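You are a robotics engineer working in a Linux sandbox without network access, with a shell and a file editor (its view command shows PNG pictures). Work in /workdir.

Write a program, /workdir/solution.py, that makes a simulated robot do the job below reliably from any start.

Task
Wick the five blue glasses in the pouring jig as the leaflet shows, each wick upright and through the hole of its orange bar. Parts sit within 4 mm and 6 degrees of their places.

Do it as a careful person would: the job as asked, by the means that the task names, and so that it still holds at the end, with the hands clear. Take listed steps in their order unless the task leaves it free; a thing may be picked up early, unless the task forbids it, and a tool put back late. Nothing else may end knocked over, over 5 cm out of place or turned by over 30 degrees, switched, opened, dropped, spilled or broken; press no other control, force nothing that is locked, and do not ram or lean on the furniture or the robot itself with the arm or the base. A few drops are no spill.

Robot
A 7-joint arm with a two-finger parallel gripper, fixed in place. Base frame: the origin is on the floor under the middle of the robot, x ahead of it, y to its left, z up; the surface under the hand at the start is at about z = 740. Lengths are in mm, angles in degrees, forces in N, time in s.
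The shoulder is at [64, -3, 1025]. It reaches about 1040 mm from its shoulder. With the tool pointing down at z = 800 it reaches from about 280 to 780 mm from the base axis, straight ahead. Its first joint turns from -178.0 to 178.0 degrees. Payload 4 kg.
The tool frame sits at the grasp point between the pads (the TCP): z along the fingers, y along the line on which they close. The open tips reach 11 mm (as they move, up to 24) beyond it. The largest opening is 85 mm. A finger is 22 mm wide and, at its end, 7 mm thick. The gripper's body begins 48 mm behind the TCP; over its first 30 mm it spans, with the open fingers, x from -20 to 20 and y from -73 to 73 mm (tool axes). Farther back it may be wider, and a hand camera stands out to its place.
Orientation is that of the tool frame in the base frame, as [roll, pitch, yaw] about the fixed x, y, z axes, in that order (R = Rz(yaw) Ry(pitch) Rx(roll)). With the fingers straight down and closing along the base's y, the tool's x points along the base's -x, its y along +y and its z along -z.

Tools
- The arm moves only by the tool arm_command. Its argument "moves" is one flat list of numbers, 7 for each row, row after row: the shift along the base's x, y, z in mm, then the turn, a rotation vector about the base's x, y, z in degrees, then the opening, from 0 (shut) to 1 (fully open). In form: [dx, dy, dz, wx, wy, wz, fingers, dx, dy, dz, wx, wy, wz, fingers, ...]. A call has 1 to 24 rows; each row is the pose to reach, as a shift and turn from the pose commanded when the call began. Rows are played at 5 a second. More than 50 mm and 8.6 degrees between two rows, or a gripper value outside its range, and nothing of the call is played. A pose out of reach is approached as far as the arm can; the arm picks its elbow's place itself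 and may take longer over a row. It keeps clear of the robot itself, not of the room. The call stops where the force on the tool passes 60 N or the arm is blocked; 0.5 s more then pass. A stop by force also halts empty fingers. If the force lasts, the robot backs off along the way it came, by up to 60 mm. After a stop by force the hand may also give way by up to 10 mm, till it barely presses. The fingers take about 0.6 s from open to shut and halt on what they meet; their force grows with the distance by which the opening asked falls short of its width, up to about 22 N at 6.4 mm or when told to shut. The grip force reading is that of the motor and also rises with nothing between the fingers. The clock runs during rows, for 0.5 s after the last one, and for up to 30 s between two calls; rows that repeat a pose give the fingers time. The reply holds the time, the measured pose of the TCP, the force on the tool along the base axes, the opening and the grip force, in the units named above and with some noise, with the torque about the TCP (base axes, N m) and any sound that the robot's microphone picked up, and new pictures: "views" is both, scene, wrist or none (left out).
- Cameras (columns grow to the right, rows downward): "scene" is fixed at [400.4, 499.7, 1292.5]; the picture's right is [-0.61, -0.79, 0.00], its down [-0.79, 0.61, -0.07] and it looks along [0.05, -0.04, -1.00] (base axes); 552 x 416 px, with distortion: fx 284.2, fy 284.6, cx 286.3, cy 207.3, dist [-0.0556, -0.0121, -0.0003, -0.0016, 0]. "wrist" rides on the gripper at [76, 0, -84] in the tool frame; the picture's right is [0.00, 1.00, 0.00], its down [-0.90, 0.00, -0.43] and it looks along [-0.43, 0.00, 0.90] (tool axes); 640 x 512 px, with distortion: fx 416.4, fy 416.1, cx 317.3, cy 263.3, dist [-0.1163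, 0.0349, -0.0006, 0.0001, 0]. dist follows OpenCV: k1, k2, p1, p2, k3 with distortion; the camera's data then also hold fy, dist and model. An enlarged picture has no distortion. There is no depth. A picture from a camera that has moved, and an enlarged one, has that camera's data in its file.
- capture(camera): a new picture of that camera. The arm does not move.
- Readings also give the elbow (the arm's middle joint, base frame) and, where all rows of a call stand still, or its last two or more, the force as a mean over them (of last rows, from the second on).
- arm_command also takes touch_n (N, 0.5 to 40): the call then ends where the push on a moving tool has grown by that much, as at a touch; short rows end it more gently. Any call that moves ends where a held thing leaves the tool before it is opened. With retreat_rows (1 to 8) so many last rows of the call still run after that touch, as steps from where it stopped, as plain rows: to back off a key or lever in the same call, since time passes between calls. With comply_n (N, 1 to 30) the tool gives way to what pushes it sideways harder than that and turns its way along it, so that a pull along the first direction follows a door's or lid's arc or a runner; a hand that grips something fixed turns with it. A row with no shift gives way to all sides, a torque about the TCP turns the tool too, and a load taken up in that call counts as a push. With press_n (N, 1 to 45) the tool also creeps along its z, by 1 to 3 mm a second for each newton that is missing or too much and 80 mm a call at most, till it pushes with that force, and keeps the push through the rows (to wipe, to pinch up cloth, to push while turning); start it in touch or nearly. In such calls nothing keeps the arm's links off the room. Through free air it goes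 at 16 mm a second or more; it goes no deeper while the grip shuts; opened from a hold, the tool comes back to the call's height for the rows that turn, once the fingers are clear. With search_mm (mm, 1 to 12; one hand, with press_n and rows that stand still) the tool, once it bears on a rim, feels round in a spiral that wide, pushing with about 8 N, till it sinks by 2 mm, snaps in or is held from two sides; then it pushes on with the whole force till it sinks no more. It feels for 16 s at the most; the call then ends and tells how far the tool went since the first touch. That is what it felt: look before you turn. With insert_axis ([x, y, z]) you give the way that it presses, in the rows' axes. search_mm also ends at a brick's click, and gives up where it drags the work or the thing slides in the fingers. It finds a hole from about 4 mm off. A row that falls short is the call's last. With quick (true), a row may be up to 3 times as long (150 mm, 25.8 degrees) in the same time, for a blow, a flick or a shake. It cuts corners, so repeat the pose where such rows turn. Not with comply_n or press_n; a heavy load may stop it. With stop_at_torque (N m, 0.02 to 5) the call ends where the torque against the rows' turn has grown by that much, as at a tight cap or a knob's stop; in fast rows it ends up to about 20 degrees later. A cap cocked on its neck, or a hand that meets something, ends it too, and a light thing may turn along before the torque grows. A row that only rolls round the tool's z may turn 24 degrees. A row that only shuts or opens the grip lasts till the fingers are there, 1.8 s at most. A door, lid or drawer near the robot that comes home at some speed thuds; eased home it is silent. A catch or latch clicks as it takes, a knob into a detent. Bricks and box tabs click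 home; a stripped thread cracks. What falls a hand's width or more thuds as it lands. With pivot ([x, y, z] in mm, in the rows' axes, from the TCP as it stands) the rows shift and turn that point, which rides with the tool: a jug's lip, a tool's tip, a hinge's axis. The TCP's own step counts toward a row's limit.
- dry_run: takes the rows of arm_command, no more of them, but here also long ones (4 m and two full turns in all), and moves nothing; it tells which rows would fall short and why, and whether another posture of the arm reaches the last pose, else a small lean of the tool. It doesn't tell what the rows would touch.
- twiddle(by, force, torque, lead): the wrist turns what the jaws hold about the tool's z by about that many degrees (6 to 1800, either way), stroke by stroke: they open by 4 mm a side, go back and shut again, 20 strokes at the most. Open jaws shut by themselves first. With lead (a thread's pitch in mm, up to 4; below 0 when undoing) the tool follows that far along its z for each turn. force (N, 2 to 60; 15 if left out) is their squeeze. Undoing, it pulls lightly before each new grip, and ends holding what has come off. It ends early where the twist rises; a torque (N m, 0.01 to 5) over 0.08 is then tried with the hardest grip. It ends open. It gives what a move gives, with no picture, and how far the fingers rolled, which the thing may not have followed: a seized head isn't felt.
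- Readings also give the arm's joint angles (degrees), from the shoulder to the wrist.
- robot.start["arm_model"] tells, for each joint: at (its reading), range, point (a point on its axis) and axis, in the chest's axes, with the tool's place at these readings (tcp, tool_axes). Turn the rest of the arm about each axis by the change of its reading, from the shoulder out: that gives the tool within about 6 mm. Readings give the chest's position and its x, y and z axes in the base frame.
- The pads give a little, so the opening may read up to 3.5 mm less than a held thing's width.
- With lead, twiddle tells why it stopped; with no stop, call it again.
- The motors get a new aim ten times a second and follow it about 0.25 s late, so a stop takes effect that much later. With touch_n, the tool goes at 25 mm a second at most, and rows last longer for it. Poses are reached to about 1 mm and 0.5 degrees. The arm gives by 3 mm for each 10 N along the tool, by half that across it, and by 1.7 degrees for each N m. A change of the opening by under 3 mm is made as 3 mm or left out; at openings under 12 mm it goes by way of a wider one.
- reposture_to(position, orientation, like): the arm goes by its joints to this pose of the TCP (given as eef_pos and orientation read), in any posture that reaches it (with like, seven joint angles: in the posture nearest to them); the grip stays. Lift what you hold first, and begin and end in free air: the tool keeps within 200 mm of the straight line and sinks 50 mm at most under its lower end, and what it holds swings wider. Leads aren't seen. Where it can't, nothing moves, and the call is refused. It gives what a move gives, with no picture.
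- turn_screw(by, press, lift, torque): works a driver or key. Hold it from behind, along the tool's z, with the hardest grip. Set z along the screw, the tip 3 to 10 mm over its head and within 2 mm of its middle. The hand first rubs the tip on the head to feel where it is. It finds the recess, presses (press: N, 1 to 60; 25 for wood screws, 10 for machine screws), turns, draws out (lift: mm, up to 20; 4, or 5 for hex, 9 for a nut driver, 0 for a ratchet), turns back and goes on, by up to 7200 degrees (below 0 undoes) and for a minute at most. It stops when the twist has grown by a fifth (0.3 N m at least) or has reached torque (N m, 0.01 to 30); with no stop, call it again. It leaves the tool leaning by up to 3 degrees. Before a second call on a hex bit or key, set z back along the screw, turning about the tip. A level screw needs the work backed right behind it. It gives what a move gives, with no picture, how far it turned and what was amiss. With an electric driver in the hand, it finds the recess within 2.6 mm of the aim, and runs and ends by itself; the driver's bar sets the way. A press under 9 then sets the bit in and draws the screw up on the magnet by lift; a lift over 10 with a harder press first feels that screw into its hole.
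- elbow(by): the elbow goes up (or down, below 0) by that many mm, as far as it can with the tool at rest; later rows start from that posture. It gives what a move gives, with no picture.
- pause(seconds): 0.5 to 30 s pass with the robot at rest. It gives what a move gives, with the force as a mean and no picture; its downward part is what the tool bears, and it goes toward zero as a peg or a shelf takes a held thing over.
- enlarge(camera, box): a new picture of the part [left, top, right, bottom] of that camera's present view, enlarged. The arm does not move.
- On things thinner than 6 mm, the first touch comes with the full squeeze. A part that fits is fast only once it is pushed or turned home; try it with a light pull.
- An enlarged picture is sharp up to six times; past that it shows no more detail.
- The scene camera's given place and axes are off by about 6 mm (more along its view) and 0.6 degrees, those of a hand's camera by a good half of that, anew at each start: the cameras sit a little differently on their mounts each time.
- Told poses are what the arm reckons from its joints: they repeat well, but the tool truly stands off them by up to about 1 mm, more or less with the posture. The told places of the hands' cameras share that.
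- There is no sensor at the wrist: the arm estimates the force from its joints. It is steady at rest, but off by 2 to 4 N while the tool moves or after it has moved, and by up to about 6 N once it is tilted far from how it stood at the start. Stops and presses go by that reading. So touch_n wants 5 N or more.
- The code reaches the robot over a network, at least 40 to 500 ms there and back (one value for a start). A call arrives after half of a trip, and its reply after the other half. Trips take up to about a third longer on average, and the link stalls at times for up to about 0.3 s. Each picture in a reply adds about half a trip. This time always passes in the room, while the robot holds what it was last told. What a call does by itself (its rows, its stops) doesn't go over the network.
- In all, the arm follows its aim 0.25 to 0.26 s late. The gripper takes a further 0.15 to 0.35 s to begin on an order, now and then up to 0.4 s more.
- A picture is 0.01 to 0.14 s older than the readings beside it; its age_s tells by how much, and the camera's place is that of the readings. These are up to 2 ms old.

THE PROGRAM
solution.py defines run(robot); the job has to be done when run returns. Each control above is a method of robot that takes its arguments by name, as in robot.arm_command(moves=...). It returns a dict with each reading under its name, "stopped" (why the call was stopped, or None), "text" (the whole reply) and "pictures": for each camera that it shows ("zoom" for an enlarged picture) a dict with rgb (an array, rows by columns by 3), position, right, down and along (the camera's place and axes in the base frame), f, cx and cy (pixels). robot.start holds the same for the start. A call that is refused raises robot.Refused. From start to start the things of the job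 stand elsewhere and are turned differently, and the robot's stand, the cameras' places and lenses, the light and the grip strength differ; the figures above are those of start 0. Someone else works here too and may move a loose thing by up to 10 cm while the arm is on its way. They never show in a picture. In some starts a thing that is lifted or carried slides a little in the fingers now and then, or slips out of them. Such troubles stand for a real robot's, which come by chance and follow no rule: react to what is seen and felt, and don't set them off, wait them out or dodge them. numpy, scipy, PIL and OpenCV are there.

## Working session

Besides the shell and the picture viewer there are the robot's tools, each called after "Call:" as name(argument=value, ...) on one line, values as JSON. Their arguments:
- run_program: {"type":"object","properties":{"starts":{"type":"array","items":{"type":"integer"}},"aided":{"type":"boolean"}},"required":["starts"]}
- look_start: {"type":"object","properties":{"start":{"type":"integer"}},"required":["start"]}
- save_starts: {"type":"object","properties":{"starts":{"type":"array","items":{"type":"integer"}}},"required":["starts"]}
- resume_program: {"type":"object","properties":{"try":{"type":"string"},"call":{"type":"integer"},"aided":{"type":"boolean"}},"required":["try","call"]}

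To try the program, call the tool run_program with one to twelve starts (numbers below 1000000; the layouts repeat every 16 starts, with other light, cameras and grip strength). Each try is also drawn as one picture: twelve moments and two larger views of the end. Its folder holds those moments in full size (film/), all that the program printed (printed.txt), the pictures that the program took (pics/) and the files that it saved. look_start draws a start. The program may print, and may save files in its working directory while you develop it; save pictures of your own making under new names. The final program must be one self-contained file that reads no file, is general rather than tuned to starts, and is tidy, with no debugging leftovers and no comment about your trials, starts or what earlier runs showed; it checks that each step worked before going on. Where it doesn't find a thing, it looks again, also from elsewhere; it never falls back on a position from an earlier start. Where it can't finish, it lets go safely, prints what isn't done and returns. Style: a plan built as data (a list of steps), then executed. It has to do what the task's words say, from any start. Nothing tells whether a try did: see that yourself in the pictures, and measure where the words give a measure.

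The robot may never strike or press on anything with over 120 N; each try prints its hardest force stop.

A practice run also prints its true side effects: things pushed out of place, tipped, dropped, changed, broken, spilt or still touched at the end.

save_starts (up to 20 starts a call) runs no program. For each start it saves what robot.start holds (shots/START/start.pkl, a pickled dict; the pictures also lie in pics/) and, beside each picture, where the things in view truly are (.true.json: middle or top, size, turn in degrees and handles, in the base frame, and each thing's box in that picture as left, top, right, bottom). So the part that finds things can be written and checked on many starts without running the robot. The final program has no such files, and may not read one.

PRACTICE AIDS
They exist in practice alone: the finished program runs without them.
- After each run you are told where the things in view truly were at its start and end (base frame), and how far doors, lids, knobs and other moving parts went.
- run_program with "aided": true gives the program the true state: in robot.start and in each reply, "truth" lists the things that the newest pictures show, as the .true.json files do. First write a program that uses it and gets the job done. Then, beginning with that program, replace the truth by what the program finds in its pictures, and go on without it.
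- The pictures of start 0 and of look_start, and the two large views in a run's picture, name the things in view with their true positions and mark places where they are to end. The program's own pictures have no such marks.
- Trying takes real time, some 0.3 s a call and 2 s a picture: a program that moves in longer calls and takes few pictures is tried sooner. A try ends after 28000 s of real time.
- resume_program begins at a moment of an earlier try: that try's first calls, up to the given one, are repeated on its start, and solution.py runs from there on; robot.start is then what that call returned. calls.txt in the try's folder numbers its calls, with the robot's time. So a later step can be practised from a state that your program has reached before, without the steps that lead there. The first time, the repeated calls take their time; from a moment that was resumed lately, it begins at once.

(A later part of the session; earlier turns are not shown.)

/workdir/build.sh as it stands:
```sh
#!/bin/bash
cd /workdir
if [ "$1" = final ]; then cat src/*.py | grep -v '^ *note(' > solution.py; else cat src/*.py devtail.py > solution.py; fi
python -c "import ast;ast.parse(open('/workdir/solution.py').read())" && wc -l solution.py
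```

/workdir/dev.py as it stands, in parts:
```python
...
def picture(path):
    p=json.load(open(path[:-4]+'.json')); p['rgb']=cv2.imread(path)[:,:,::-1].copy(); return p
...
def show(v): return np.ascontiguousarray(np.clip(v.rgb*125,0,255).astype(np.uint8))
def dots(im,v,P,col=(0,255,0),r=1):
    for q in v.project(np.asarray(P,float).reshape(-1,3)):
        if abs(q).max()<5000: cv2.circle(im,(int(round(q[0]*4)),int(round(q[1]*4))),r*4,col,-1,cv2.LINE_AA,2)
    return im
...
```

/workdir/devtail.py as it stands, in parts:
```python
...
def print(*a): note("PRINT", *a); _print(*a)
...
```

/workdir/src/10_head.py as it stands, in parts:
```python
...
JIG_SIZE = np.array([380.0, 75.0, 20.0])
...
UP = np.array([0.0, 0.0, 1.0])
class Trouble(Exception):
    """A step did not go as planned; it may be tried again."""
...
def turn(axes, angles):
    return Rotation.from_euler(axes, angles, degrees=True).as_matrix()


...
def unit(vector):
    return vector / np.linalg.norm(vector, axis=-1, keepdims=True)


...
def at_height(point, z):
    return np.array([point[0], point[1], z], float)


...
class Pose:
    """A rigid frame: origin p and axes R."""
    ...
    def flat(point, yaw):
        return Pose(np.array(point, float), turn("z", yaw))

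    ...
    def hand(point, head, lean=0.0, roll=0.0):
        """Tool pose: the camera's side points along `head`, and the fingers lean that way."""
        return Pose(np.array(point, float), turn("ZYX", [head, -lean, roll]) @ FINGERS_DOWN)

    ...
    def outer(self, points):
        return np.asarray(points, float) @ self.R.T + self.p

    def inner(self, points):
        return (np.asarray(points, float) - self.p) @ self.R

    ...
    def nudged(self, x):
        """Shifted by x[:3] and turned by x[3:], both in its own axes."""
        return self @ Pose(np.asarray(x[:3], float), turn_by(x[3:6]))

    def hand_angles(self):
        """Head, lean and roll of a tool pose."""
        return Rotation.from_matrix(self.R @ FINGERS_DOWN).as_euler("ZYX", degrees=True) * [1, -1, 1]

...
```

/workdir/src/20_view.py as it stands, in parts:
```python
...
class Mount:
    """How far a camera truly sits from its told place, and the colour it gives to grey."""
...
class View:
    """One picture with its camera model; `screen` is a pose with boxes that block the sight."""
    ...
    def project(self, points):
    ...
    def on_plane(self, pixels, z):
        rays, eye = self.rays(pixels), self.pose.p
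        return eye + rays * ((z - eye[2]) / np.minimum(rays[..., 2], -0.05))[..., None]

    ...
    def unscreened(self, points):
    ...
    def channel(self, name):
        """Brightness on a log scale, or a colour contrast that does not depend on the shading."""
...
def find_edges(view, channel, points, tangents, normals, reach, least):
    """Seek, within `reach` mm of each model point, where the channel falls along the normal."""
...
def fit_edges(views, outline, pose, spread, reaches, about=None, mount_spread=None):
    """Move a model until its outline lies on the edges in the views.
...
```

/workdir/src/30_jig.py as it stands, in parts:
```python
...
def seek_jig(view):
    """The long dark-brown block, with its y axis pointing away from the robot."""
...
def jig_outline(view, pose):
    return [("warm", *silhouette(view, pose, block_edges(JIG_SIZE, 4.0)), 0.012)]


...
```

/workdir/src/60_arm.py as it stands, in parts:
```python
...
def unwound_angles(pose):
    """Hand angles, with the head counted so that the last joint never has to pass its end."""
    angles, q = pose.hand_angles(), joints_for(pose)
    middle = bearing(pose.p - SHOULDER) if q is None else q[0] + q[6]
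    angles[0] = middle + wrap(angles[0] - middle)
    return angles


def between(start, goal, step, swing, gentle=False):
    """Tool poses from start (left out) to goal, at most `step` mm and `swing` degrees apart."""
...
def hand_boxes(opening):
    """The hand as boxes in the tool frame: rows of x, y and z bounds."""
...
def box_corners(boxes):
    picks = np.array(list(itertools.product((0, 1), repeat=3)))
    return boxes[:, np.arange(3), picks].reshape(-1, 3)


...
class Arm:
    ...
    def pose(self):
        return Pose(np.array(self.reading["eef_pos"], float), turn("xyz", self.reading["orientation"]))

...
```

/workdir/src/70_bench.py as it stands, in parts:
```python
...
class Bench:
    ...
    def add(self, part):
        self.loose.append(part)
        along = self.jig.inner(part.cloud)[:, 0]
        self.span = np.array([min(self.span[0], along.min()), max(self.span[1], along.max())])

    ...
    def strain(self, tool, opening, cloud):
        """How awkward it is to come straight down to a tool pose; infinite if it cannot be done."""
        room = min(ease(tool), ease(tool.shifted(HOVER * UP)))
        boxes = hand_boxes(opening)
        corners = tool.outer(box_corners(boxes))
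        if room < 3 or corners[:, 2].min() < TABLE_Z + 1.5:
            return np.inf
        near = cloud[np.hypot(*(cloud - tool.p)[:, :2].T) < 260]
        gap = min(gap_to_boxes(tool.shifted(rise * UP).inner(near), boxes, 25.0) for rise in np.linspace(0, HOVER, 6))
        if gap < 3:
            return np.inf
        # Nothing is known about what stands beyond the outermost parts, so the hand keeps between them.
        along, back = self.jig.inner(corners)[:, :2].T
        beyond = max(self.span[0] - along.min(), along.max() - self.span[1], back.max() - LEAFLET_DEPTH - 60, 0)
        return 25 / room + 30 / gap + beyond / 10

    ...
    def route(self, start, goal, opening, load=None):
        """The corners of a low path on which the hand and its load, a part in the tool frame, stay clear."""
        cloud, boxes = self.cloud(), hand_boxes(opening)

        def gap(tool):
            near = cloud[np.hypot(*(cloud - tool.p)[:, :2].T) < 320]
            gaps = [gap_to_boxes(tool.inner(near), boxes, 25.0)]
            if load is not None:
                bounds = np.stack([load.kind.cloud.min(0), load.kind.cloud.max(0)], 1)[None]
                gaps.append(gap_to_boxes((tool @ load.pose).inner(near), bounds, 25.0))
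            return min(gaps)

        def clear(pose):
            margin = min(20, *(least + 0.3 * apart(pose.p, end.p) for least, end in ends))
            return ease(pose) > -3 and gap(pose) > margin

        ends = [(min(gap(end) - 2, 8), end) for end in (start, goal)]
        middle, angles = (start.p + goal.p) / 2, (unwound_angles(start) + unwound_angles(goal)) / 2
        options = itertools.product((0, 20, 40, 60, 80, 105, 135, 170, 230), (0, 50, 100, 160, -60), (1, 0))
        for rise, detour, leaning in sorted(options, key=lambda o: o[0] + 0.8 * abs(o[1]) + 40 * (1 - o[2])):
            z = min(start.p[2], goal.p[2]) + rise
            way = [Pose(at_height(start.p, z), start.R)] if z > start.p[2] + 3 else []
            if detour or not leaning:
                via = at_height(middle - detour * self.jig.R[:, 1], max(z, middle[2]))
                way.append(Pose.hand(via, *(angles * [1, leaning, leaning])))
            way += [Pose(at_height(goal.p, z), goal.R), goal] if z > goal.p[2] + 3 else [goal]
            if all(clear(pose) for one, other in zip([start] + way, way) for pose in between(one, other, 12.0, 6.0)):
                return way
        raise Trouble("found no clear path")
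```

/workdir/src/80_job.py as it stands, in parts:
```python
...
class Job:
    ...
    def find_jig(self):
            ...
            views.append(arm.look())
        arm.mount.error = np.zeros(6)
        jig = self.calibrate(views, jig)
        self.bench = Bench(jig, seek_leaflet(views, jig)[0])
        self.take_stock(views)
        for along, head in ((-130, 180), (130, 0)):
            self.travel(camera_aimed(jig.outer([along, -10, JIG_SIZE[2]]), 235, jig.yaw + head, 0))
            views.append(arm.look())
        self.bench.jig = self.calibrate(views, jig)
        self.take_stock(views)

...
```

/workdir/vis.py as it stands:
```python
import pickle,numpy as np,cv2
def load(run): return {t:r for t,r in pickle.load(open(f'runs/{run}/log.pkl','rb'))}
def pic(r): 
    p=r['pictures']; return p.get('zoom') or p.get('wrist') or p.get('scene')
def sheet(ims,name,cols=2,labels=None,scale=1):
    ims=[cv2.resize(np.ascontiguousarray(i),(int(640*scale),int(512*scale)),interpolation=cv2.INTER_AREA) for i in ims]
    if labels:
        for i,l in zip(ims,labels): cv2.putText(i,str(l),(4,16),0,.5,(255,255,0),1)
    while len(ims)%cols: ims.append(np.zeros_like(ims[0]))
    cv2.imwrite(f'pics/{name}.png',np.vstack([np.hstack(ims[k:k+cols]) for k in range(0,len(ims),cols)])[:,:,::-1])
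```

```bash
cd /workdir && python - <<'E'
s=open('/workdir/src/70_bench.py').read()
a=s.index('        middle, angles = ')
s=s[:a]+'''        for way in sorted(self.ways(start, goal), key=lambda way: way_cost([start] + way)):
            if all(clear(pose) for one, other in zip([start] + way, way) for pose in between(one, other, 12.0, 6.0)):
                return way
        raise Trouble("found no clear path")

    def ways(self, start, goal):
        """Paths to try: at several heights, straight or by way of a lane in front of the jig."""
        first, last = unwound_angles(start), unwound_angles(goal)
        for rise in (0, 20, 40, 60, 80, 105, 135, 170, 230):
            z = min(start.p[2], goal.p[2]) + rise
            up = [Pose(at_height(start.p, z), start.R)] if z > start.p[2] + 3 else []
            down = [Pose(at_height(goal.p, z), goal.R), goal] if z > goal.p[2] + 3 else [goal]
            yield up + down
            for lane, leaning, shares in itertools.product((-50, -90, -140), (1, 0), ([0.5], [0], [1], [0, 1])):
                vias = []
                for share in shares:
                    along, back, _ = self.jig.inner(start.p + share * (goal.p - start.p))
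                    height = max(z, start.p[2] + share * (goal.p[2] - start.p[2]))
                    vias.append(Pose.hand(at_height(self.jig.outer([along, min(back, lane), 0]), height),
                                          *((first + share * (last - first)) * [1, leaning, leaning])))
                yield up + vias + down


def way_cost(corners):
    """Short and low paths with few corners are best."""
    points = np.array([corner.p for corner in corners])
    tilts = np.array([corner.hand_angles()[1] for corner in corners])
    return (np.linalg.norm(np.diff(points, axis=0), axis=1).sum() + 2 * points[:, 2].max()
            + 15 * len(corners) + np.abs(np.diff(tilts)).sum())
'''
open('/workdir/src/70_bench.py','w').write(s)
E
python t11.py | tail -21
```

```text
   bar l0 h53>0 c2.9/3.5 up130 n3 | l0 h21>0 c3.8/3.2 up130 n2 | l0 h63>0 c4.6/3.1 up150 n3 | l0 h-35>0 c3.8/3.1 up150 n3 | PARK l40 w24 c9.5 True 0.5
start 5 [5, 5, 5] [-404.51  310.09] 6.1
   glass l0 h93>-45 c2.5/2.0 up76 n1 | l0 h-10>-45 c1.9/2.4 up76 n1 | l-20 h-9>-14 c2.8/2.3 up76 n1 | l-10 h-174>0 c3.2/2.4 up76 n2 | l-20 h-54>179 c2.8/2.4 up76 n2 0.5
   wick l0 h92>30 c7.2/3.6 up90 n3 | l0 h87>30 c7.4/3.5 up90 n4 | l10 h76>-15 c7.1/3.6 up90 n4 | l10 h75>-179 c7.4/3.6 up90 n4 | l-20 h-91>0 c7.3/3.5 up90 n4 0.9
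   bar l0 h42>0 c2.1/3.1 up150 n3 | l0 h35>0 c3.8/3.1 up150 n3 | l20 h12>0 c3.9/2.7 up130 n3 | l0 h57>0 c4.9/3.2 up150 n3 | l10 h66>0 c8.9/2.8 up130 n3 1.1
start 8 [5, 5, 5] [-386.13  364.95] 6.4
   glass l0 h73>-60 c2.4/2.3 up76 n1 | l0 h-10>-45 c1.9/2.5 up76 n1 | l-20 h-5>-29 c2.8/2.6 up76 n1 | l0 h-12>-45 c5.7/2.6 up76 n1 | l-10 h-37>-29 c2.5/3.0 up76 n2 0.5
   wick l0 h-80>149 c2.1/4.0 up90 n3 | l0 h96>-149 c2.5/3.7 up90 n4 | l10 h79>15 c2.1/3.6 up90 n4 | l10 h68>15 c3.2/3.6 up90 n4 | l-20 h-99>-14 c3.0/3.5 up90 n4 0.7
   bar l0 h109>0 c2.5/3.7 up130 n3 | l0 h51>0 c3.9/3.7 up150 n3 | l0 h-27>0 c7.9/3.9 up130 n3 | l10 h56>179 c10.7/4.3 up130 n2 | PARK l40 w24 c6.8 True 0.3
start 9 [5, 5, 5] [-411.81  309.96] 5.1
   glass l10 h-5>74 c2.3/2.2 up76 n1 | l0 h76>15 c1.9/2.2 up76 n2 | l0 h11>0 c2.0/2.0 up76 n1 | l0 h-5>0 c1.9/2.1 up76 n2 | l-20 h10>150 c2.8/2.4 up76 n1 0.4
   wick l10 h89>59 c7.5/3.7 up79 n2 | l10 h68>15 c8.4/3.6 up90 n4 | l-30 h-157>-179 c5.3/3.6 up90 n4 | l-30 h-157>-30 c4.9/3.5 up90 n4 | l-30 h-159>-179 c4.5/3.5 up90 n4 0.6
   bar l20 h-171>0 c2.1/2.5 up150 n3 | l0 h-10>0 c2.5/3.3 up150 n3 | l0 h11>0 c3.6/3.1 up130 n3 | l-20 h-71>-179 c3.8/2.4 up150 n4 | PARK l0 w24 c6.0 True 0.8
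start 13 [5, 5, 5] [-418.12  310.36] 5.4
   glass l0 h82>60 c2.2/2.8 up76 n1 | l0 h38>-30 c2.1/2.3 up76 n1 | l0 h-23>-15 c2.5/2.1 up76 n2 | l-20 h7>-165 c2.4/2.3 up76 n1 | l30 h130>164 c2.2/2.3 up76 n2 0.3
   wick l10 h78>59 c7.1/3.7 up79 n2 | l10 h81>119 c7.3/3.6 up79 n2 | l-30 h-158>-30 c5.1/3.5 up79 n2 | l-30 h-159>-165 c4.8/3.5 up90 n4 | l-30 h-159>-15 c4.4/3.5 up90 n4 0.5
   bar l10 h11>0 c2.4/3.1 up150 n3 | l0 h-5>0 c3.0/3.4 up130 n3 | l0 h-44>0 c2.5/3.2 up130 n3 | l20 h2>0 c1.9/2.4 up130 n3 | PARK l10 w24 c4.0 True 0.7
start 15 [5, 5, 5] [-441.23  310.38] 5.2
   glass l0 h85>-44 c2.7/2.3 up90 n3 | l0 h-5>-44 c2.1/2.4 up90 n3 | l0 h5>-44 c2.8/2.4 up76 n1 | l0 h-31>-29 c2.5/3.0 up76 n2 | l-20 h2>-149 c2.1/2.9 up76 n2 0.6
   wick l-20 h-161>-60 c6.7/3.5 up79 n2 | l-10 h-96>-179 c7.3/3.5 up90 n4 | l-30 h-167>-30 c5.6/3.5 up79 n2 | l-30 h-159>-179 c5.1/3.5 up90 n4 | l-30 h-157>-15 c3.7/3.5 up90 n4 0.6
   bar l0 h5>0 c2.8/3.5 up130 n3 | l0 h10>0 c3.1/3.2 up130 n2 | l0 h14>0 c2.0/3.3 up150 n3 | l0 h-41>0 c2.1/3.6 up130 n3 | l-20 h-9>0 c7.2/3.9 up130 n3 1.2
```

```bash
cd /workdir && python - <<'E'
s=open('/workdir/src/70_bench.py').read()
s=s.replace("""        along = self.jig.inner(part.cloud)[:, 0]
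        self.span = np.array([min(self.span[0], along.min()), max(self.span[1], along.max())])""","""        along = self.jig.inner(part.pose.p)[0]
        self.span = np.array([min(self.span[0], along - 55), max(self.span[1], along + 55)])""")
s=s.replace("so the hand keeps between them.","so the hand keeps near them.")
open('/workdir/src/70_bench.py','w').write(s)
E
./build.sh
```

```text
1277 solution.py
```

Call:
run_program(starts=[2], aided=true)

```text
start 2: the program ran to its end; ended at 393 s after 180 calls; force stops 0; side effects: wicking wick0 is still touched; picture: runs/008_start2/film.png
truly, at the start (base frame, mm): blue flower glass middle [289.0, 524.0, 770.0], turned -12.0 degrees; long wick middle [623.0, 86.0, 794.0], turned -45.0 degrees; centring bar middle [283.0, 421.0, 747.0], turned 44.0 degrees; blue flower glass middle [313.0, 752.0, 770.0], turned 178.0 degrees; long wick middle [653.0, 115.0, 794.0], turned -45.0 degrees; centring bar middle [437.0, 287.0, 747.0], turned 173.0 degrees; blue flower glass middle [339.0, 653.0, 770.0], turned 5.0 degrees; long wick middle [682.0, 145.0, 794.0], turned -45.0 degrees; centring bar middle [519.0, 181.0, 747.0], turned -20.0 degrees; blue flower glass middle [243.0, 688.0, 770.0], turned -103.0 degrees; long wick middle [712.0, 175.0, 794.0], turned -45.0 degrees; centring bar middle [558.0, 44.0, 747.0], turned -125.0 degrees; blue flower glass middle [168.0, 505.0, 770.0], turned 60.0 degrees; long wick middle [742.0, 204.0, 794.0], turned -45.0 degrees; centring bar middle [724.0, 257.0, 747.0], turned 121.0 degrees; wicking leaflet middle [594.0, 493.0, 883.0], turned -47.0 degrees
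truly, at the end (base frame, mm): blue flower glass middle [542.0, 332.0, 776.0], turned -26.0 degrees; long wick middle [596.0, 272.0, 923.0], turned 44.0 degrees; centring bar middle [283.0, 421.0, 747.0], turned 44.0 degrees; blue flower glass middle [405.0, 480.0, 790.0], turned 76.0 degrees; long wick middle [653.0, 115.0, 794.0], turned -45.0 degrees; centring bar middle [437.0, 287.0, 747.0], turned 173.0 degrees; blue flower glass middle [491.0, 377.0, 776.0], turned 135.0 degrees; long wick middle [682.0, 145.0, 794.0], turned -45.0 degrees; centring bar middle [519.0, 181.0, 747.0], turned -20.0 degrees; blue flower glass middle [438.0, 430.0, 776.0], turned 139.0 degrees; long wick middle [712.0, 175.0, 794.0], turned -45.0 degrees; centring bar middle [558.0, 44.0, 747.0], turned -125.0 degrees; blue flower glass middle [593.0, 277.0, 777.0], turned 37.0 degrees; long wick middle [742.0, 204.0, 794.0], turned -45.0 degrees; centring bar middle [724.0, 257.0, 747.0], turned 121.0 degrees; wicking leaflet middle [594.0, 493.0, 883.0], turned -47.0 degrees
glass at seat 5: the glass met something above its place
glass at seat 4: the glass met something above its place
wick at seat 5: the wick met something above its place
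wick at seat 5: the wick met something above its place
wick at seat 5: the wick met something above its place
wick at seat 5: the wick met something above its place
Not done: wick at seat 5; wick at seat 4; wick at seat 3; wick at seat 2; wick at seat 1; bar at seat 5; bar at seat 4; bar at seat 3; bar at seat 2; bar at seat 1; take the hand away
```

```bash
cd /workdir; cat runs/008_start2/notes.txt | cut -c1-220
```

```text
#16 t50 sight glass [168.7 504.0 740.0|0.0 0.0 14.7] 0.74
#19 t59 grip glass [168.9 503.8 792.2|-179.9 0.1 -45.6] 48.70
#22 t62 held glass [-6.6 12.7 -1.3|12.1 5.5 1.4] 0.67
#26 t71 held glass [-4.4 16.6 4.5|19.2 6.3 9.4] 0.54
#29 t80 put glass [598.3 269.9 754.3|0.1 0.2 179.8] 8.15
#29 t80 PRINT glass at seat 5: the glass met something above its place
#35 t93 held glass [-2.9 -3.5 -10.0|-4.6 -2.1 -8.3] 0.76
#38 t103 put glass [598.5 272.3 746.1|-0.1 -0.3 0.1] -0.13
#43 t111 inspect glass [-8.1 -0.3 0.0|0.0 0.0 58.8] 0.53 [-1.6 -1.6 7.0|-1.0 -1.5 0.0] 0.71
#46 t117 sight glass [290.2 523.7 740.0|0.0 0.0 33.4] 0.70
#49 t126 grip glass [290.1 523.3 792.4|-179.7 0.0 -41.7] 49.60
#52 t129 held glass [-5.1 11.5 -0.0|12.9 5.3 2.9] 0.68
#55 t135 held glass [-5.9 17.5 1.9|21.5 7.5 -7.5] 0.62
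#58 t145 put glass [544.6 325.5 753.7|0.4 0.1 -0.2] 7.54
#58 t145 PRINT glass at seat 4: the glass met something above its place
#63 t151 held glass [-0.7 9.8 -4.7|7.7 0.1 2.5] 0.70
#67 t163 put glass [545.4 324.2 748.7|-0.3 -0.0 0.0] 2.46
#72 t171 inspect glass [-3.8 8.4 -0.0|0.0 -0.0 45.6] 0.43 [-0.3 -2.7 7.0|-0.7 -0.3 0.0] 0.86
#76 t179 sight glass [339.4 652.5 740.0|-0.0 0.0 4.6] 0.71
#79 t188 grip glass [340.2 651.8 792.3|-179.9 -9.9 19.4] 50.70
#82 t191 held glass [-0.8 -1.6 2.0|-0.9 1.0 1.1] 1.00
#86 t200 held glass [-0.8 0.6 0.1|-0.0 0.3 -0.3] 1.00
#89 t210 put glass [493.6 376.4 748.5|0.0 0.6 134.8] 2.32
#94 t217 inspect glass [1.2 -1.3 0.0|-0.0 -0.0 44.9] 0.81 [0.0 0.0 7.0|0.0 0.0 0.0] 0.00
#97 t223 sight glass [244.2 686.9 740.0|-0.0 0.0 31.5] 0.78
#100 t232 grip glass [243.9 686.3 792.1|179.9 -10.5 76.7] 48.40
#103 t235 held glass [-0.7 0.2 3.1|-0.6 2.2 -0.3] 1.00
#107 t243 held glass [1.6 0.9 -0.0|-0.3 -1.0 0.3] 1.00
#111 t254 put glass [438.8 430.2 749.1|0.0 -0.2 -90.0] 2.93
#116 t262 inspect glass [-0.1 0.3 0.0|0.0 0.0 44.9] 0.71 [0.0 0.0 7.0|0.0 0.0 0.0] 0.00
#119 t268 sight glass [313.0 752.5 740.0|-0.0 -0.0 42.6] 0.85
#122 t277 grip glass [313.2 752.6 792.3|-180.0 30.0 -77.2] 49.30
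#125 t280 held glass [6.5 -22.9 -3.1|-12.7 -6.8 -12.6] 0.52
#129 t292 held glass [-5.2 -1.8 -3.3|3.4 6.3 -17.2] 0.53
#133 t304 put glass [386.4 483.1 751.1|0.0 -0.1 -135.0] 4.88
#138 t313 inspect glass [-5.1 5.3 -0.0|0.0 0.0 64.8] 0.34 [-0.3 -3.4 7.0|-0.9 -0.3 0.0] 0.89
#141 t320 sight wick [623.8 84.1 744.0|0.0 -0.0 -0.0] 0.97
#144 t329 grip wick [623.4 83.8 829.6|180.0 0.0 45.0] 2.50
#147 t332 held wick [1.2 -0.5 2.4|0.5 -0.2 0.0] 0.80
#151 t340 held wick [-1.0 0.2 -0.6|0.1 -0.1 -0.0] 0.95
#154 t347 put wick [598.1 272.3 806.0|0.2 -0.1 89.9] 44.81
#154 t347 PRINT wick at seat 5: the wick met something above its place
#159 t354 held wick [0.2 0.2 -0.3|0.2 -0.1 -0.0] 0.95
#162 t361 put wick [598.7 271.4 805.0|-0.2 -0.2 89.9] 43.77
#162 t361 PRINT wick at seat 5: the wick met something above its place
#167 t368 held wick [-0.1 0.5 0.7|-0.3 -0.1 -0.0] 0.95
#170 t375 put wick [597.8 270.7 805.0|-0.2 0.2 90.4] 43.76
#170 t375 PRINT wick at seat 5: the wick met something above its place
#175 t382 held wick [-0.0 -0.1 -0.2|0.0 -0.2 -0.0] 0.93
#178 t389 put wick [598.5 271.8 804.4|0.1 -0.1 104.8] 43.23
#178 t389 PRINT wick at seat 5: the wick met something above its place
#180 t393 PRINT Not done: wick at seat 5; wick at seat 4; wick at seat 3; wick at seat 2; wick at seat 1; bar at seat 5; bar at seat 4; bar at seat 3; bar at seat 2; bar at seat 1; take the hand away
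#180 t393 real time 302.77 cpu 28.18
```

View /workdir/runs/008_start2/film.png

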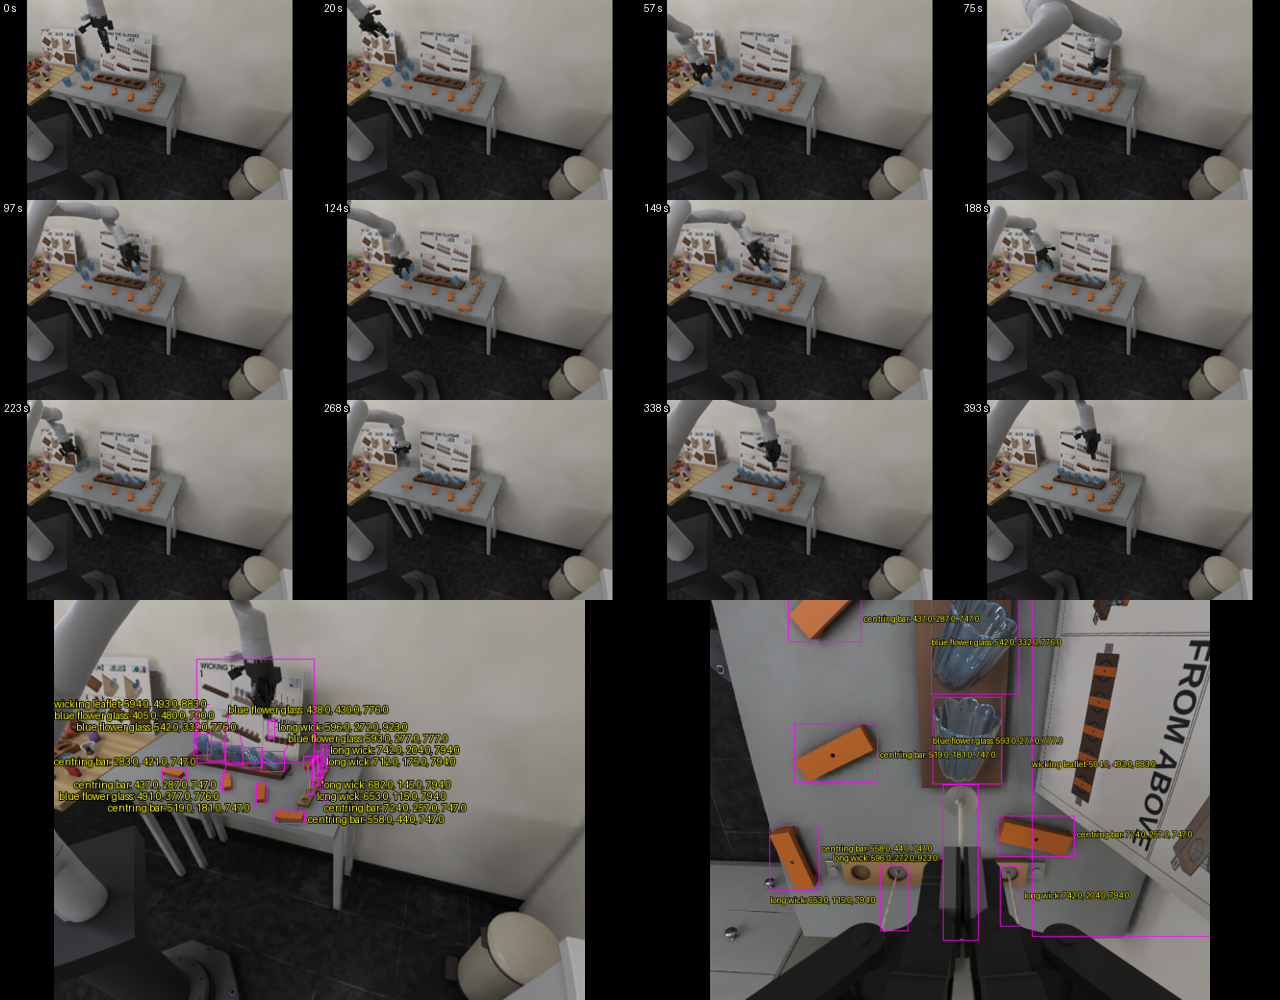

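```bash
cd /workdir && cat >> dev.py <<'E'
class Run:
    def __init__(s,name):
        s.d=glob.glob(f'/workdir/runs/{name}*')[0]; s.log={r[0]:r for r in map(json.loads,open(s.d+'/truth.log'))}
        s.files={int(os.path.basename(f)[:3]):f for f in glob.glob(s.d+'/pics/*.png') if 'scene' not in f}
        s.mount=Mount(np.zeros(6)); s.view(min(k for k in s.files if k>0))
        for l in open(s.d+'/notes.txt'):
            if ' mount ' in l: s.mount.error=np.array(eval(l.split(' mount ')[1].split(']')[0]+']'))
    def row(s,n):
        while s.log[n][3] is None: n-=1
        return s.log[n]
    def tool(s,n): r=s.row(n); return Pose(np.array(r[3]),turn('xyz',r[4]))
    def view(s,n): return View(picture(s.files[n]),s.mount,(s.tool(n),hand_boxes(s.row(n)[5])[:7]))
    def truth(s,n,name,near):
        return min([t for t in s.log[n][9] if name in t['name']],key=lambda t:np.linalg.norm(np.array(t['centre'])-near))
def overlay(v,outline,pose,col=(255,255,0),im=None):
    im=show(v) if im is None else im
    for g in outline(v,pose): 
        P=pose.outer(g[1]); dots(im,v,P[v.unscreened(P)],col)
    return im
E
sed -i 's/^        self.bench.jig = self.calibrate(views, jig)/&\n        note("mount", arm.mount.error.round(3).tolist(), self.bench.jig)/' src/80_job.py
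cat > t13.py <<'E'
from dev import *
r=Run('008'); print(sorted(r.files))
V=[r.view(k) for k in sorted(r.files)[1:6]]
jig,q=fit_edges(V,jig_outline,seek_jig(V[0])[0],[10,10,.01,.01,.01,3],[12,6,3,1.5,1],None,[3,3,6,.35,.35,.35]); print(jig.p,jig.yaw,q,r.mount.error)
open(r.d+'/notes.txt','a').write(' mount %s\n'%r.mount.error.tolist())
ims=[]
for n in (22,52,82,125,16,116):
    v=r.view(n); t=r.truth(n,'flower',r.tool(n).p); print(n,t['centre'],t['yaw'],t['tilt'])
    ims.append(overlay(v,glass_outline,Pose.flat(np.array(t['centre'])-30*UP,t['yaw'])))
sheet(ims,'a',3,None,.9)
E
python t13.py
```

```text
[0, 5, 8, 11, 14, 18, 21, 22, 29, 30, 34, 35, 46, 47, 57, 58, 61, 62, 68, 69, 72, 73, 82, 83, 93, 94, 98, 99, 105, 106, 110, 111, 119, 120, 123, 124, 130, 131, 134, 135, 144, 145, 148, 149, 154, 155, 159, 160, 169, 170, 172, 174, 179, 180, 184, 185, 192, 193, 201, 202, 210, 211]
[492.15 377.41 740.  ] -45.03001976785305 0.9928486293206198 [-1.79 -0.32 -3.54  0.34  0.11 -0.25]
22 [167.0, 505.0, 840.0] 60.0 0Traceback (most recent call last):
  File "/workdir/t13.py", line 8, in <module>
    v=r.view(n); t=r.truth(n,'flower',r.tool(n).p); print(n,t['centre'],t['yaw'],t['tilt'])
  File "/workdir/dev.py", line 34, in view
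    def view(s,n): return View(picture(s.files[n]),s.mount,(s.tool(n),hand_boxes(s.row(n)[5])[:7]))
                                       ~~~~~~~^^^
KeyError: 52
```

View /workdir/pics/a.png

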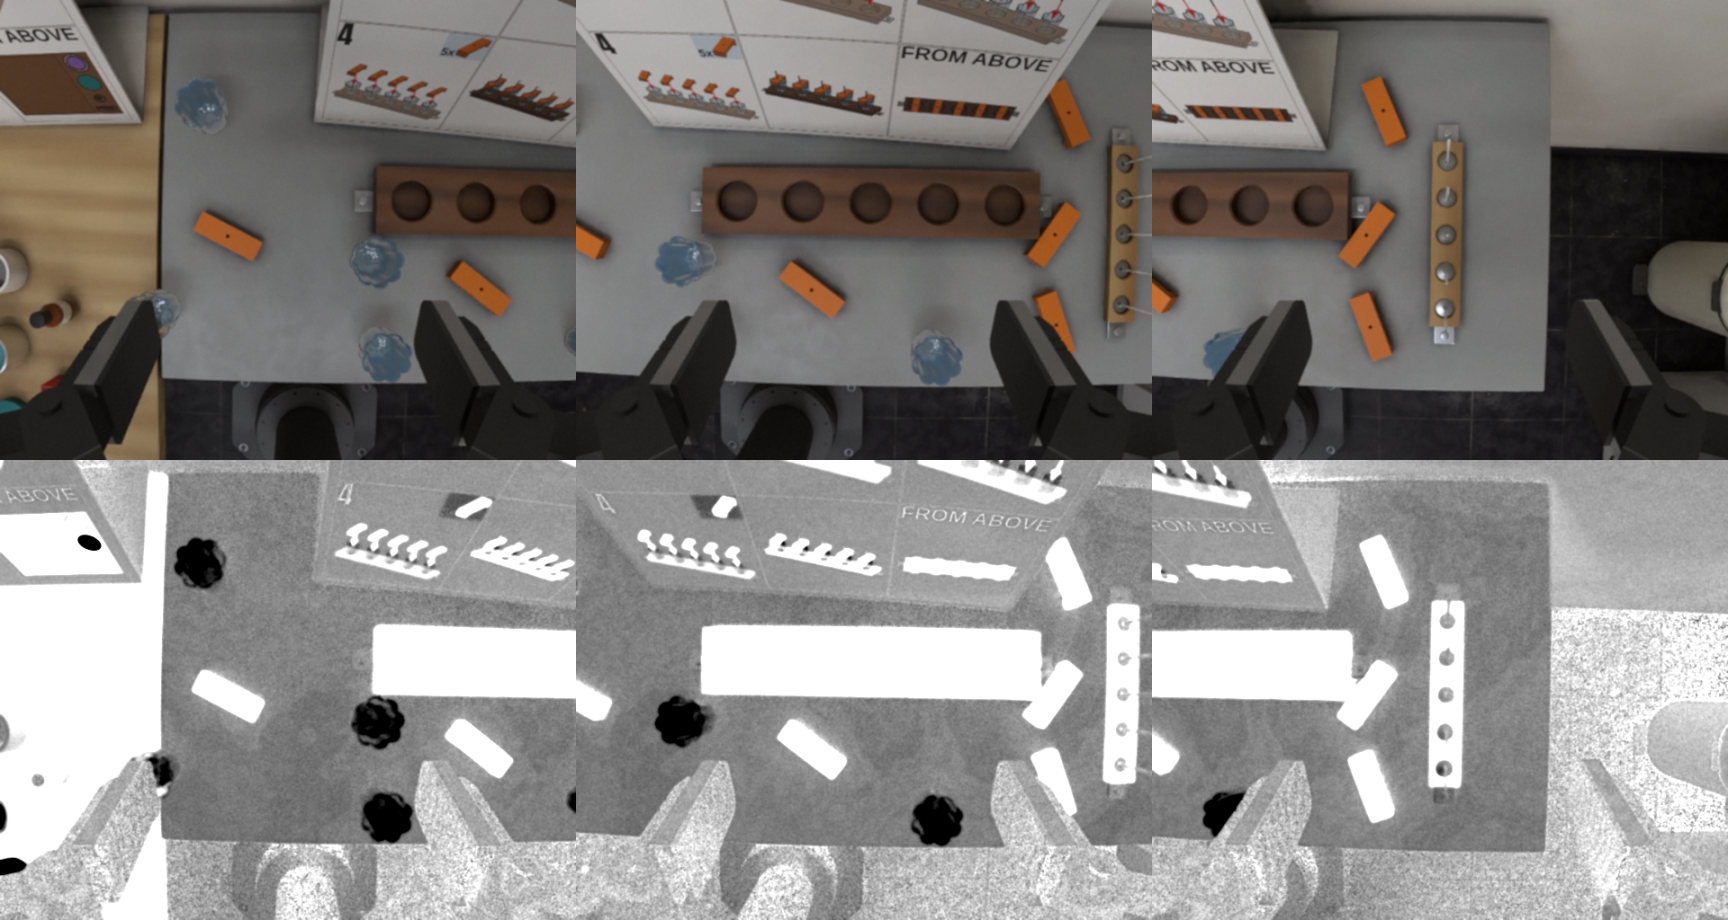

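```bash
cd /workdir && python - <<'E'
s=open('dev.py').read()
s=s.replace("""s.files={int(os.path.basename(f)[:3]):f for f in glob.glob(s.d+'/pics/*.png') if 'scene' not in f}""","""F=sorted((int(os.path.basename(f).split('_')[0]),f) for f in glob.glob(s.d+'/pics/*.png'))
        s.files=dict(zip([k for k,r in s.log.items() if r[1] in('capture','enlarge')],[f for k,f in F if k>0]))""")
open('dev.py','w').write(s)
E
sed -i '/ mount /d' runs/008_start2/notes.txt; sed -i 's/sorted(r.files)\[1:6\]/sorted(r.files)[:5]/; s/; print(sorted(r.files))//' t13.py; python t13.py
```

```text
[492.16 377.41 740.  ] -45.02997533268243 0.9927623642943305 [-1.8  -0.3  -3.53  0.34  0.11 -0.25]
22 [167.0, 505.0, 840.0] 60.0 0
52 [289.0, 524.0, 840.0] -11.0 0
82 [340.0, 651.0, 840.0] 5.0 0
125 [313.0, 752.0, 839.0] 178.0 0
16 [168.0, 505.0, 770.0] 60.0 0
116 [438.0, 431.0, 776.0] 135.0 0
```

View /workdir/pics/a.png

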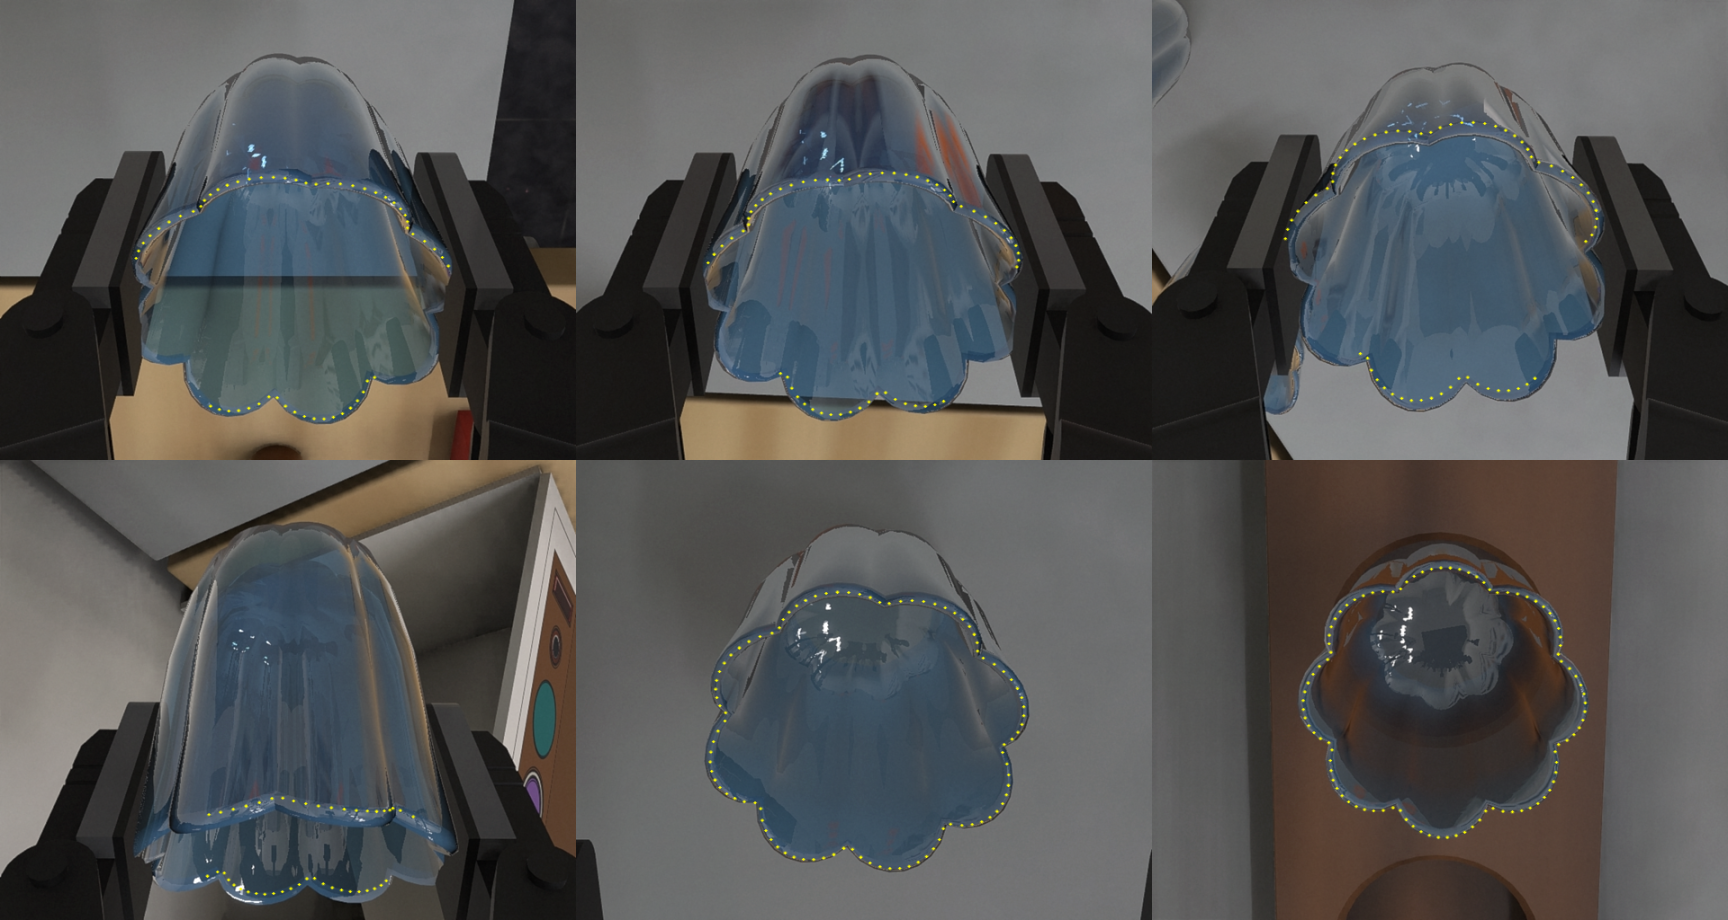

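```bash
cd /workdir && cat > t14.py <<'E'
from dev import *
r=Run('008')
N=(16,46,76,97,119,94,116,22,26,52,82,86,103,107,125)
V=[r.view(n) for n in N]; P=[]
for n in N:
    near=r.tool(n).p if n not in(94,116) else r.view(n).on_plane([320,256],790)
    t=r.truth(n,'flower',near); P.append(Pose.flat(np.array(t['centre'])-30*UP,t['yaw'])); print(t['tilt'],end=' ')
for v in V: v.screen=(v.screen[0],v.screen[1][[0,1,3,4]])
def model(sh,v,p,count=96):
    R,bulge,drop,power,H,rho=sh
    def curve(a):
        petal=np.abs(np.cos(4*a))**power; rad=R-bulge*(1-petal)
        return np.stack([rad*np.cos(a),rad*np.sin(a),H-drop*(1-petal)],1)
    a=(np.arange(count)+.5)*2*np.pi/count; c=curve(a); t=unit(curve(a+.01)-curve(a-.01))
    n=unit(np.cross(t,p.inner(v.pose.p)-c)); return c+rho*n,t,n
sh=np.array([25.5,3.8,3,.75,59,.8]); X=np.zeros((len(V),3))
nud=lambda p,x:p.nudged([x[0],x[1],0,0,0,x[2]])
for reach in (2,1.5,1,1,.8):
    M=[]
    for v,p,x in zip(V,P,X):
        q=nud(p,x); c,t,n=model(sh,v,q); M.append(find_edges(v,'cold',q.outer(c),t@q.R.T,n@q.R.T,reach,.006))
    def res(z,split=False):
        out=[]
        for v,p,x,(t,a,f,_) in zip(V,P,z[6:].reshape(-1,3),M):
            q=nud(p,x); out.append(np.sum((v.project(q.outer(model(z[:6],v,q)[0][f]))-t[f])*a[f],1))
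        return out if split else np.r_[np.concatenate(out)/.2,z[6:]/.35]
    z=least_squares(res,np.r_[sh,X.ravel()],loss='soft_l1').x; sh=z[:6]; X=z[6:].reshape(-1,3)
    print(sh,np.median(abs(res(z)))*.2)
for n,o,m,x in zip(N,res(z,True),M,X): print(n,x,round(m[2].sum()/m[3].sum(),2),m[3].sum(),round(np.median(abs(o)),2))
ims=[]
for k in (0,6,7,8,10,14):
    v=V[k]; q=nud(P[k],X[k]); im=np.clip(128+v.channel('cold')*600,0,255).astype(np.uint8)[...,None].repeat(3,2).copy(); c=q.outer(model(sh,v,q)[0]); f=M[k][2]
    dots(im,v,c[f],(255,255,0)); dots(im,v,c[~f],(255,0,0)); ims.append(im)
sheet(ims,'a',3,None,.8)
E
python t14.py
```

```text
0 0 0 0 0 0 0 0 13 0 0 1 0 2 0 [25.34  4.45  3.96  0.67 60.04  1.09] 0.19224369338732702
[25.24  5.4   4.51  0.55 60.16  1.26] 0.15669411863203145
[25.12  5.45  4.58  0.57 60.05  1.4 ] 0.13815334932801526
[25.08  4.79  4.13  0.67 59.98  1.45] 0.136090145429748
[25.03  4.9   4.32  0.65 60.07  1.49] 0.13391879186542818
16 [-0.25 -1.   -0.17] 0.89 96 0.09
46 [ 0.9  -0.04  0.49] 0.92 96 0.11
76 [ 0.03 -0.73  0.05] 0.9 96 0.11
97 [ 1.01  1.21 -0.5 ] 0.92 96 0.11
119 [-0.74  1.62 -0.05] 0.81 96 0.15
94 [-1.88 -0.14 -0.26] 0.88 96 0.12
116 [-0.95 -0.24  0.03] 0.91 96 0.11
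22 [-0.42 -1.01  0.21] 0.95 82 0.13
26 [-0.22 -0.77 -0.92] 0.51 87 0.33
52 [ 0.63 -0.03 -0.64] 0.91 87 0.12
82 [-0.24 -0.56  0.1 ] 0.93 91 0.14
86 [-1.96 -0.82 -0.07] 0.96 89 0.14
103 [ 1.03  0.75 -0.27] 0.93 82 0.2
107 [ 0.78 -1.02 -0.35] 0.9 83 0.32
125 [-0.3  -0.09 -0.59] 0.72 89 0.16
```

View /workdir/pics/a.png

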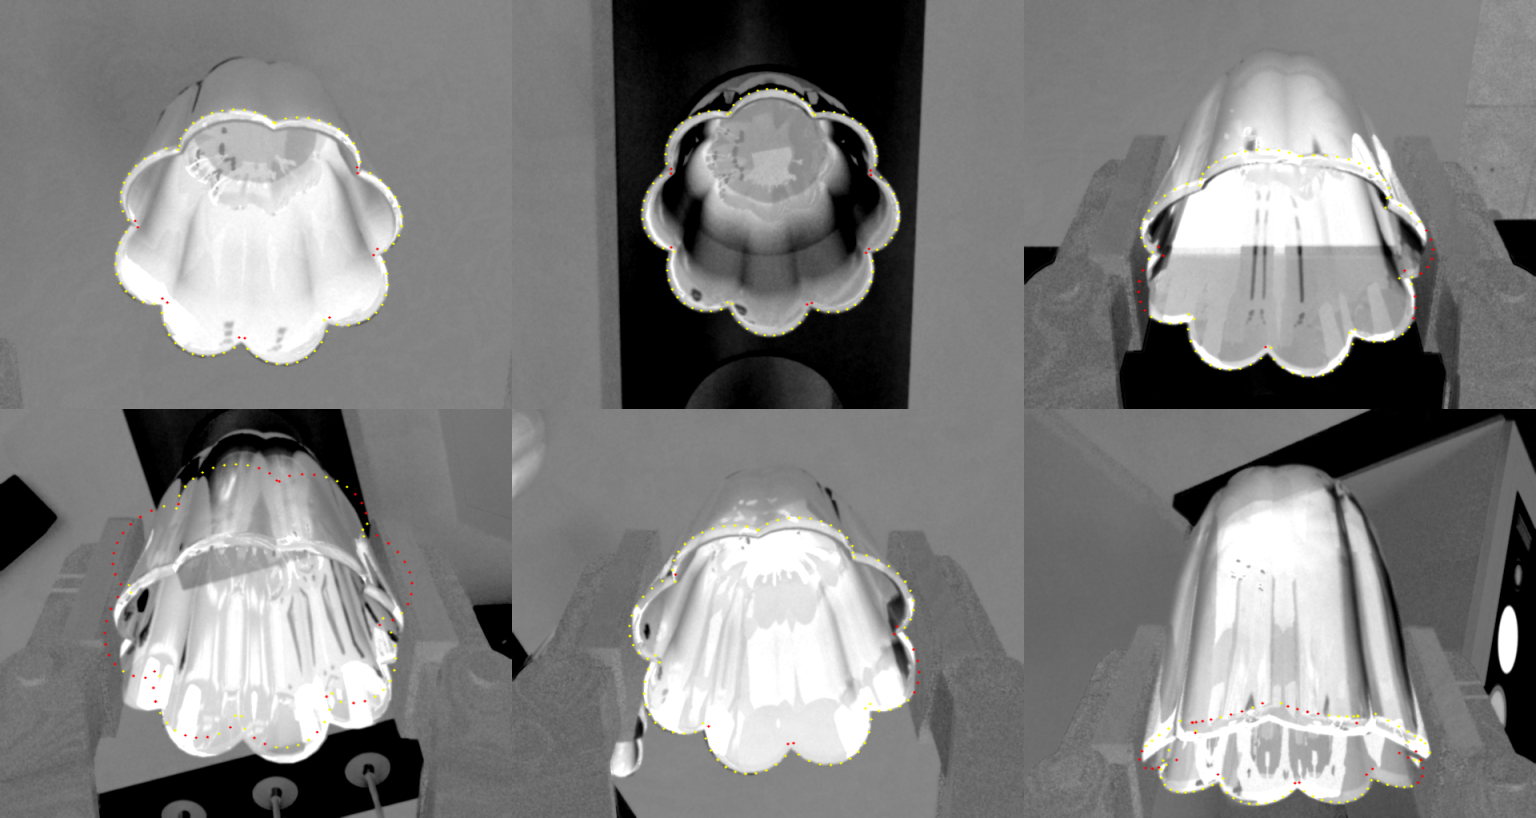

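```bash
cd /workdir && cat > t15.py <<'E'
import dev
from dev import *
r=Run('008'); K=sorted(r.files)
V=[r.view(k) for k in K[:5]]
jig0=seek_jig(V[0])[0]; f0=V[0].focal.copy(); J0=JIG_SIZE.copy()
def rms(jig):
    out=[]
    for v in V:
        _,P,T,N,l=jig_outline(v,jig)[0]; t,a,f,_=find_edges(v,'warm',jig.outer(P),T@jig.R.T,N@jig.R.T,1,l); d=np.sum((v.project(jig.outer(P))-t)*a,1)[f]; out.append((round(np.mean(np.minimum(abs(d),.6)),3),round(np.median(d),2)))
    return out
for fs,ds in ((1,(0,0,0)),(.995,(0,0,0)),(.99,(0,0,0)),(1.005,(0,0,0)),(1,(-1,0,0)),(1,(-2,0,0)),(1,(-4,0,0)),(1,(-2,-.5,0)),(1,(-4,-1,0)),(1,(0,-.5,0)),(1,(0,.5,0)),(1,(2,0,0))):
    for v in V: v.focal=f0*fs
    dev.JIG_SIZE[:]=J0+ds; r.mount.error=np.zeros(6)
    jig,q=fit_edges(V,jig_outline,jig0,[10,10,.01,.01,.01,3],[12,6,3,1.5,1],None,[3,3,6,.35,.35,.35]); o=rms(jig); print(fs,ds,r.mount.error,round(np.mean([a for a,b in o]),3),[b for a,b in o])
dev.JIG_SIZE[:]=J0; r=Run('008')
ims=[]
for n in (K[0],82,147):
    v=r.view(n); tool=r.tool(n); w=r.row(n)[5]; print(w)
    im=np.clip(v.rgb**.6*140,0,255).astype(np.uint8); k=3 if n==K[0] else 1
    im=cv2.resize(im,None,fx=k,fy=k,interpolation=cv2.INTER_CUBIC)
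    for b in hand_boxes(w)[[0,3]]:
        b=b.copy(); b[2,0]=b[2,1]-37
        C=box_corners(b[None]); q=(v.project(tool.outer(C))+.5)*k-.5
        for i,j in itertools.combinations(range(8),2):
            if (C[i]!=C[j]).sum()==1: cv2.line(im,tuple(np.rint(q[i]*4).astype(int)),tuple(np.rint(q[j]*4).astype(int)),(0,255,0),1,cv2.LINE_AA,2)
    ims+= [im[950:1462,100:740],im[950:1462,1200:1840]] if k==3 else [im]
sheet(ims,'a',2,None,1)
E
python t15.py
```

```text
1 (0, 0, 0) [-1.8  -0.3  -3.53  0.34  0.11 -0.25] 0.155 [np.float64(-0.05), np.float64(0.05), np.float64(0.03), np.float64(-0.03), np.float64(0.03)]
0.995 (0, 0, 0) [-1.73 -0.62 -1.95  0.29  0.1  -0.26] 0.146 [np.float64(-0.09), np.float64(0.02), np.float64(0.0), np.float64(-0.0), np.float64(0.05)]
0.99 (0, 0, 0) [-1.72 -0.94 -0.32  0.24  0.1  -0.26] 0.152 [np.float64(-0.12), np.float64(0.0), np.float64(-0.02), np.float64(0.03), np.float64(0.11)]
1.005 (0, 0, 0) [-1.83  0.13 -5.24  0.41  0.12 -0.25] 0.172 [np.float64(-0.01), np.float64(0.09), np.float64(0.06), np.float64(-0.07), np.float64(-0.02)]
1 (-1, 0, 0) [-1.17  0.92 -3.5   0.51 -0.02 -0.27] 0.176 [np.float64(-0.04), np.float64(0.02), np.float64(0.07), np.float64(-0.02), np.float64(0.01)]
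1 (-2, 0, 0) [-0.76  2.12 -3.4   0.67 -0.12 -0.29] 0.19 [np.float64(-0.04), np.float64(0.01), np.float64(0.07), np.float64(-0.03), np.float64(0.01)]
1 (-4, 0, 0) [-1.86 -0.65 -3.55  0.3   0.13 -0.25] 0.159 [np.float64(-0.04), np.float64(0.06), np.float64(0.06), np.float64(-0.03), np.float64(0.04)]
1 (-2, -0.5, 0) [-1.53  0.82 -1.49  0.51  0.05 -0.26] 0.191 [np.float64(-0.11), np.float64(0.02), np.float64(-0.02), np.float64(0.04), np.float64(0.07)]
1 (-4, -1, 0) [-0.9  -1.59 -0.02  0.19 -0.08 -0.28] 0.21 [np.float64(-0.17), np.float64(-0.13), np.float64(-0.07), np.float64(0.03), np.float64(0.08)]
1 (0, -0.5, 0) [-1.85 -1.   -2.23  0.26  0.13 -0.25] 0.165 [np.float64(-0.09), np.float64(-0.04), np.float64(-0.08), np.float64(-0.05), np.float64(0.0)]
1 (0, 0.5, 0) [-1.69  0.68 -5.2   0.47  0.09 -0.26] 0.182 [np.float64(0.03), np.float64(0.13), np.float64(0.14), np.float64(-0.05), np.float64(0.01)]
1 (2, 0, 0) [-2.15 -2.34 -3.91  0.07  0.19 -0.24] 0.166 [np.float64(0.01), np.float64(0.08), np.float64(0.07), np.float64(-0.07), np.float64(-0.01)]
85.1
50.7
2.5
```

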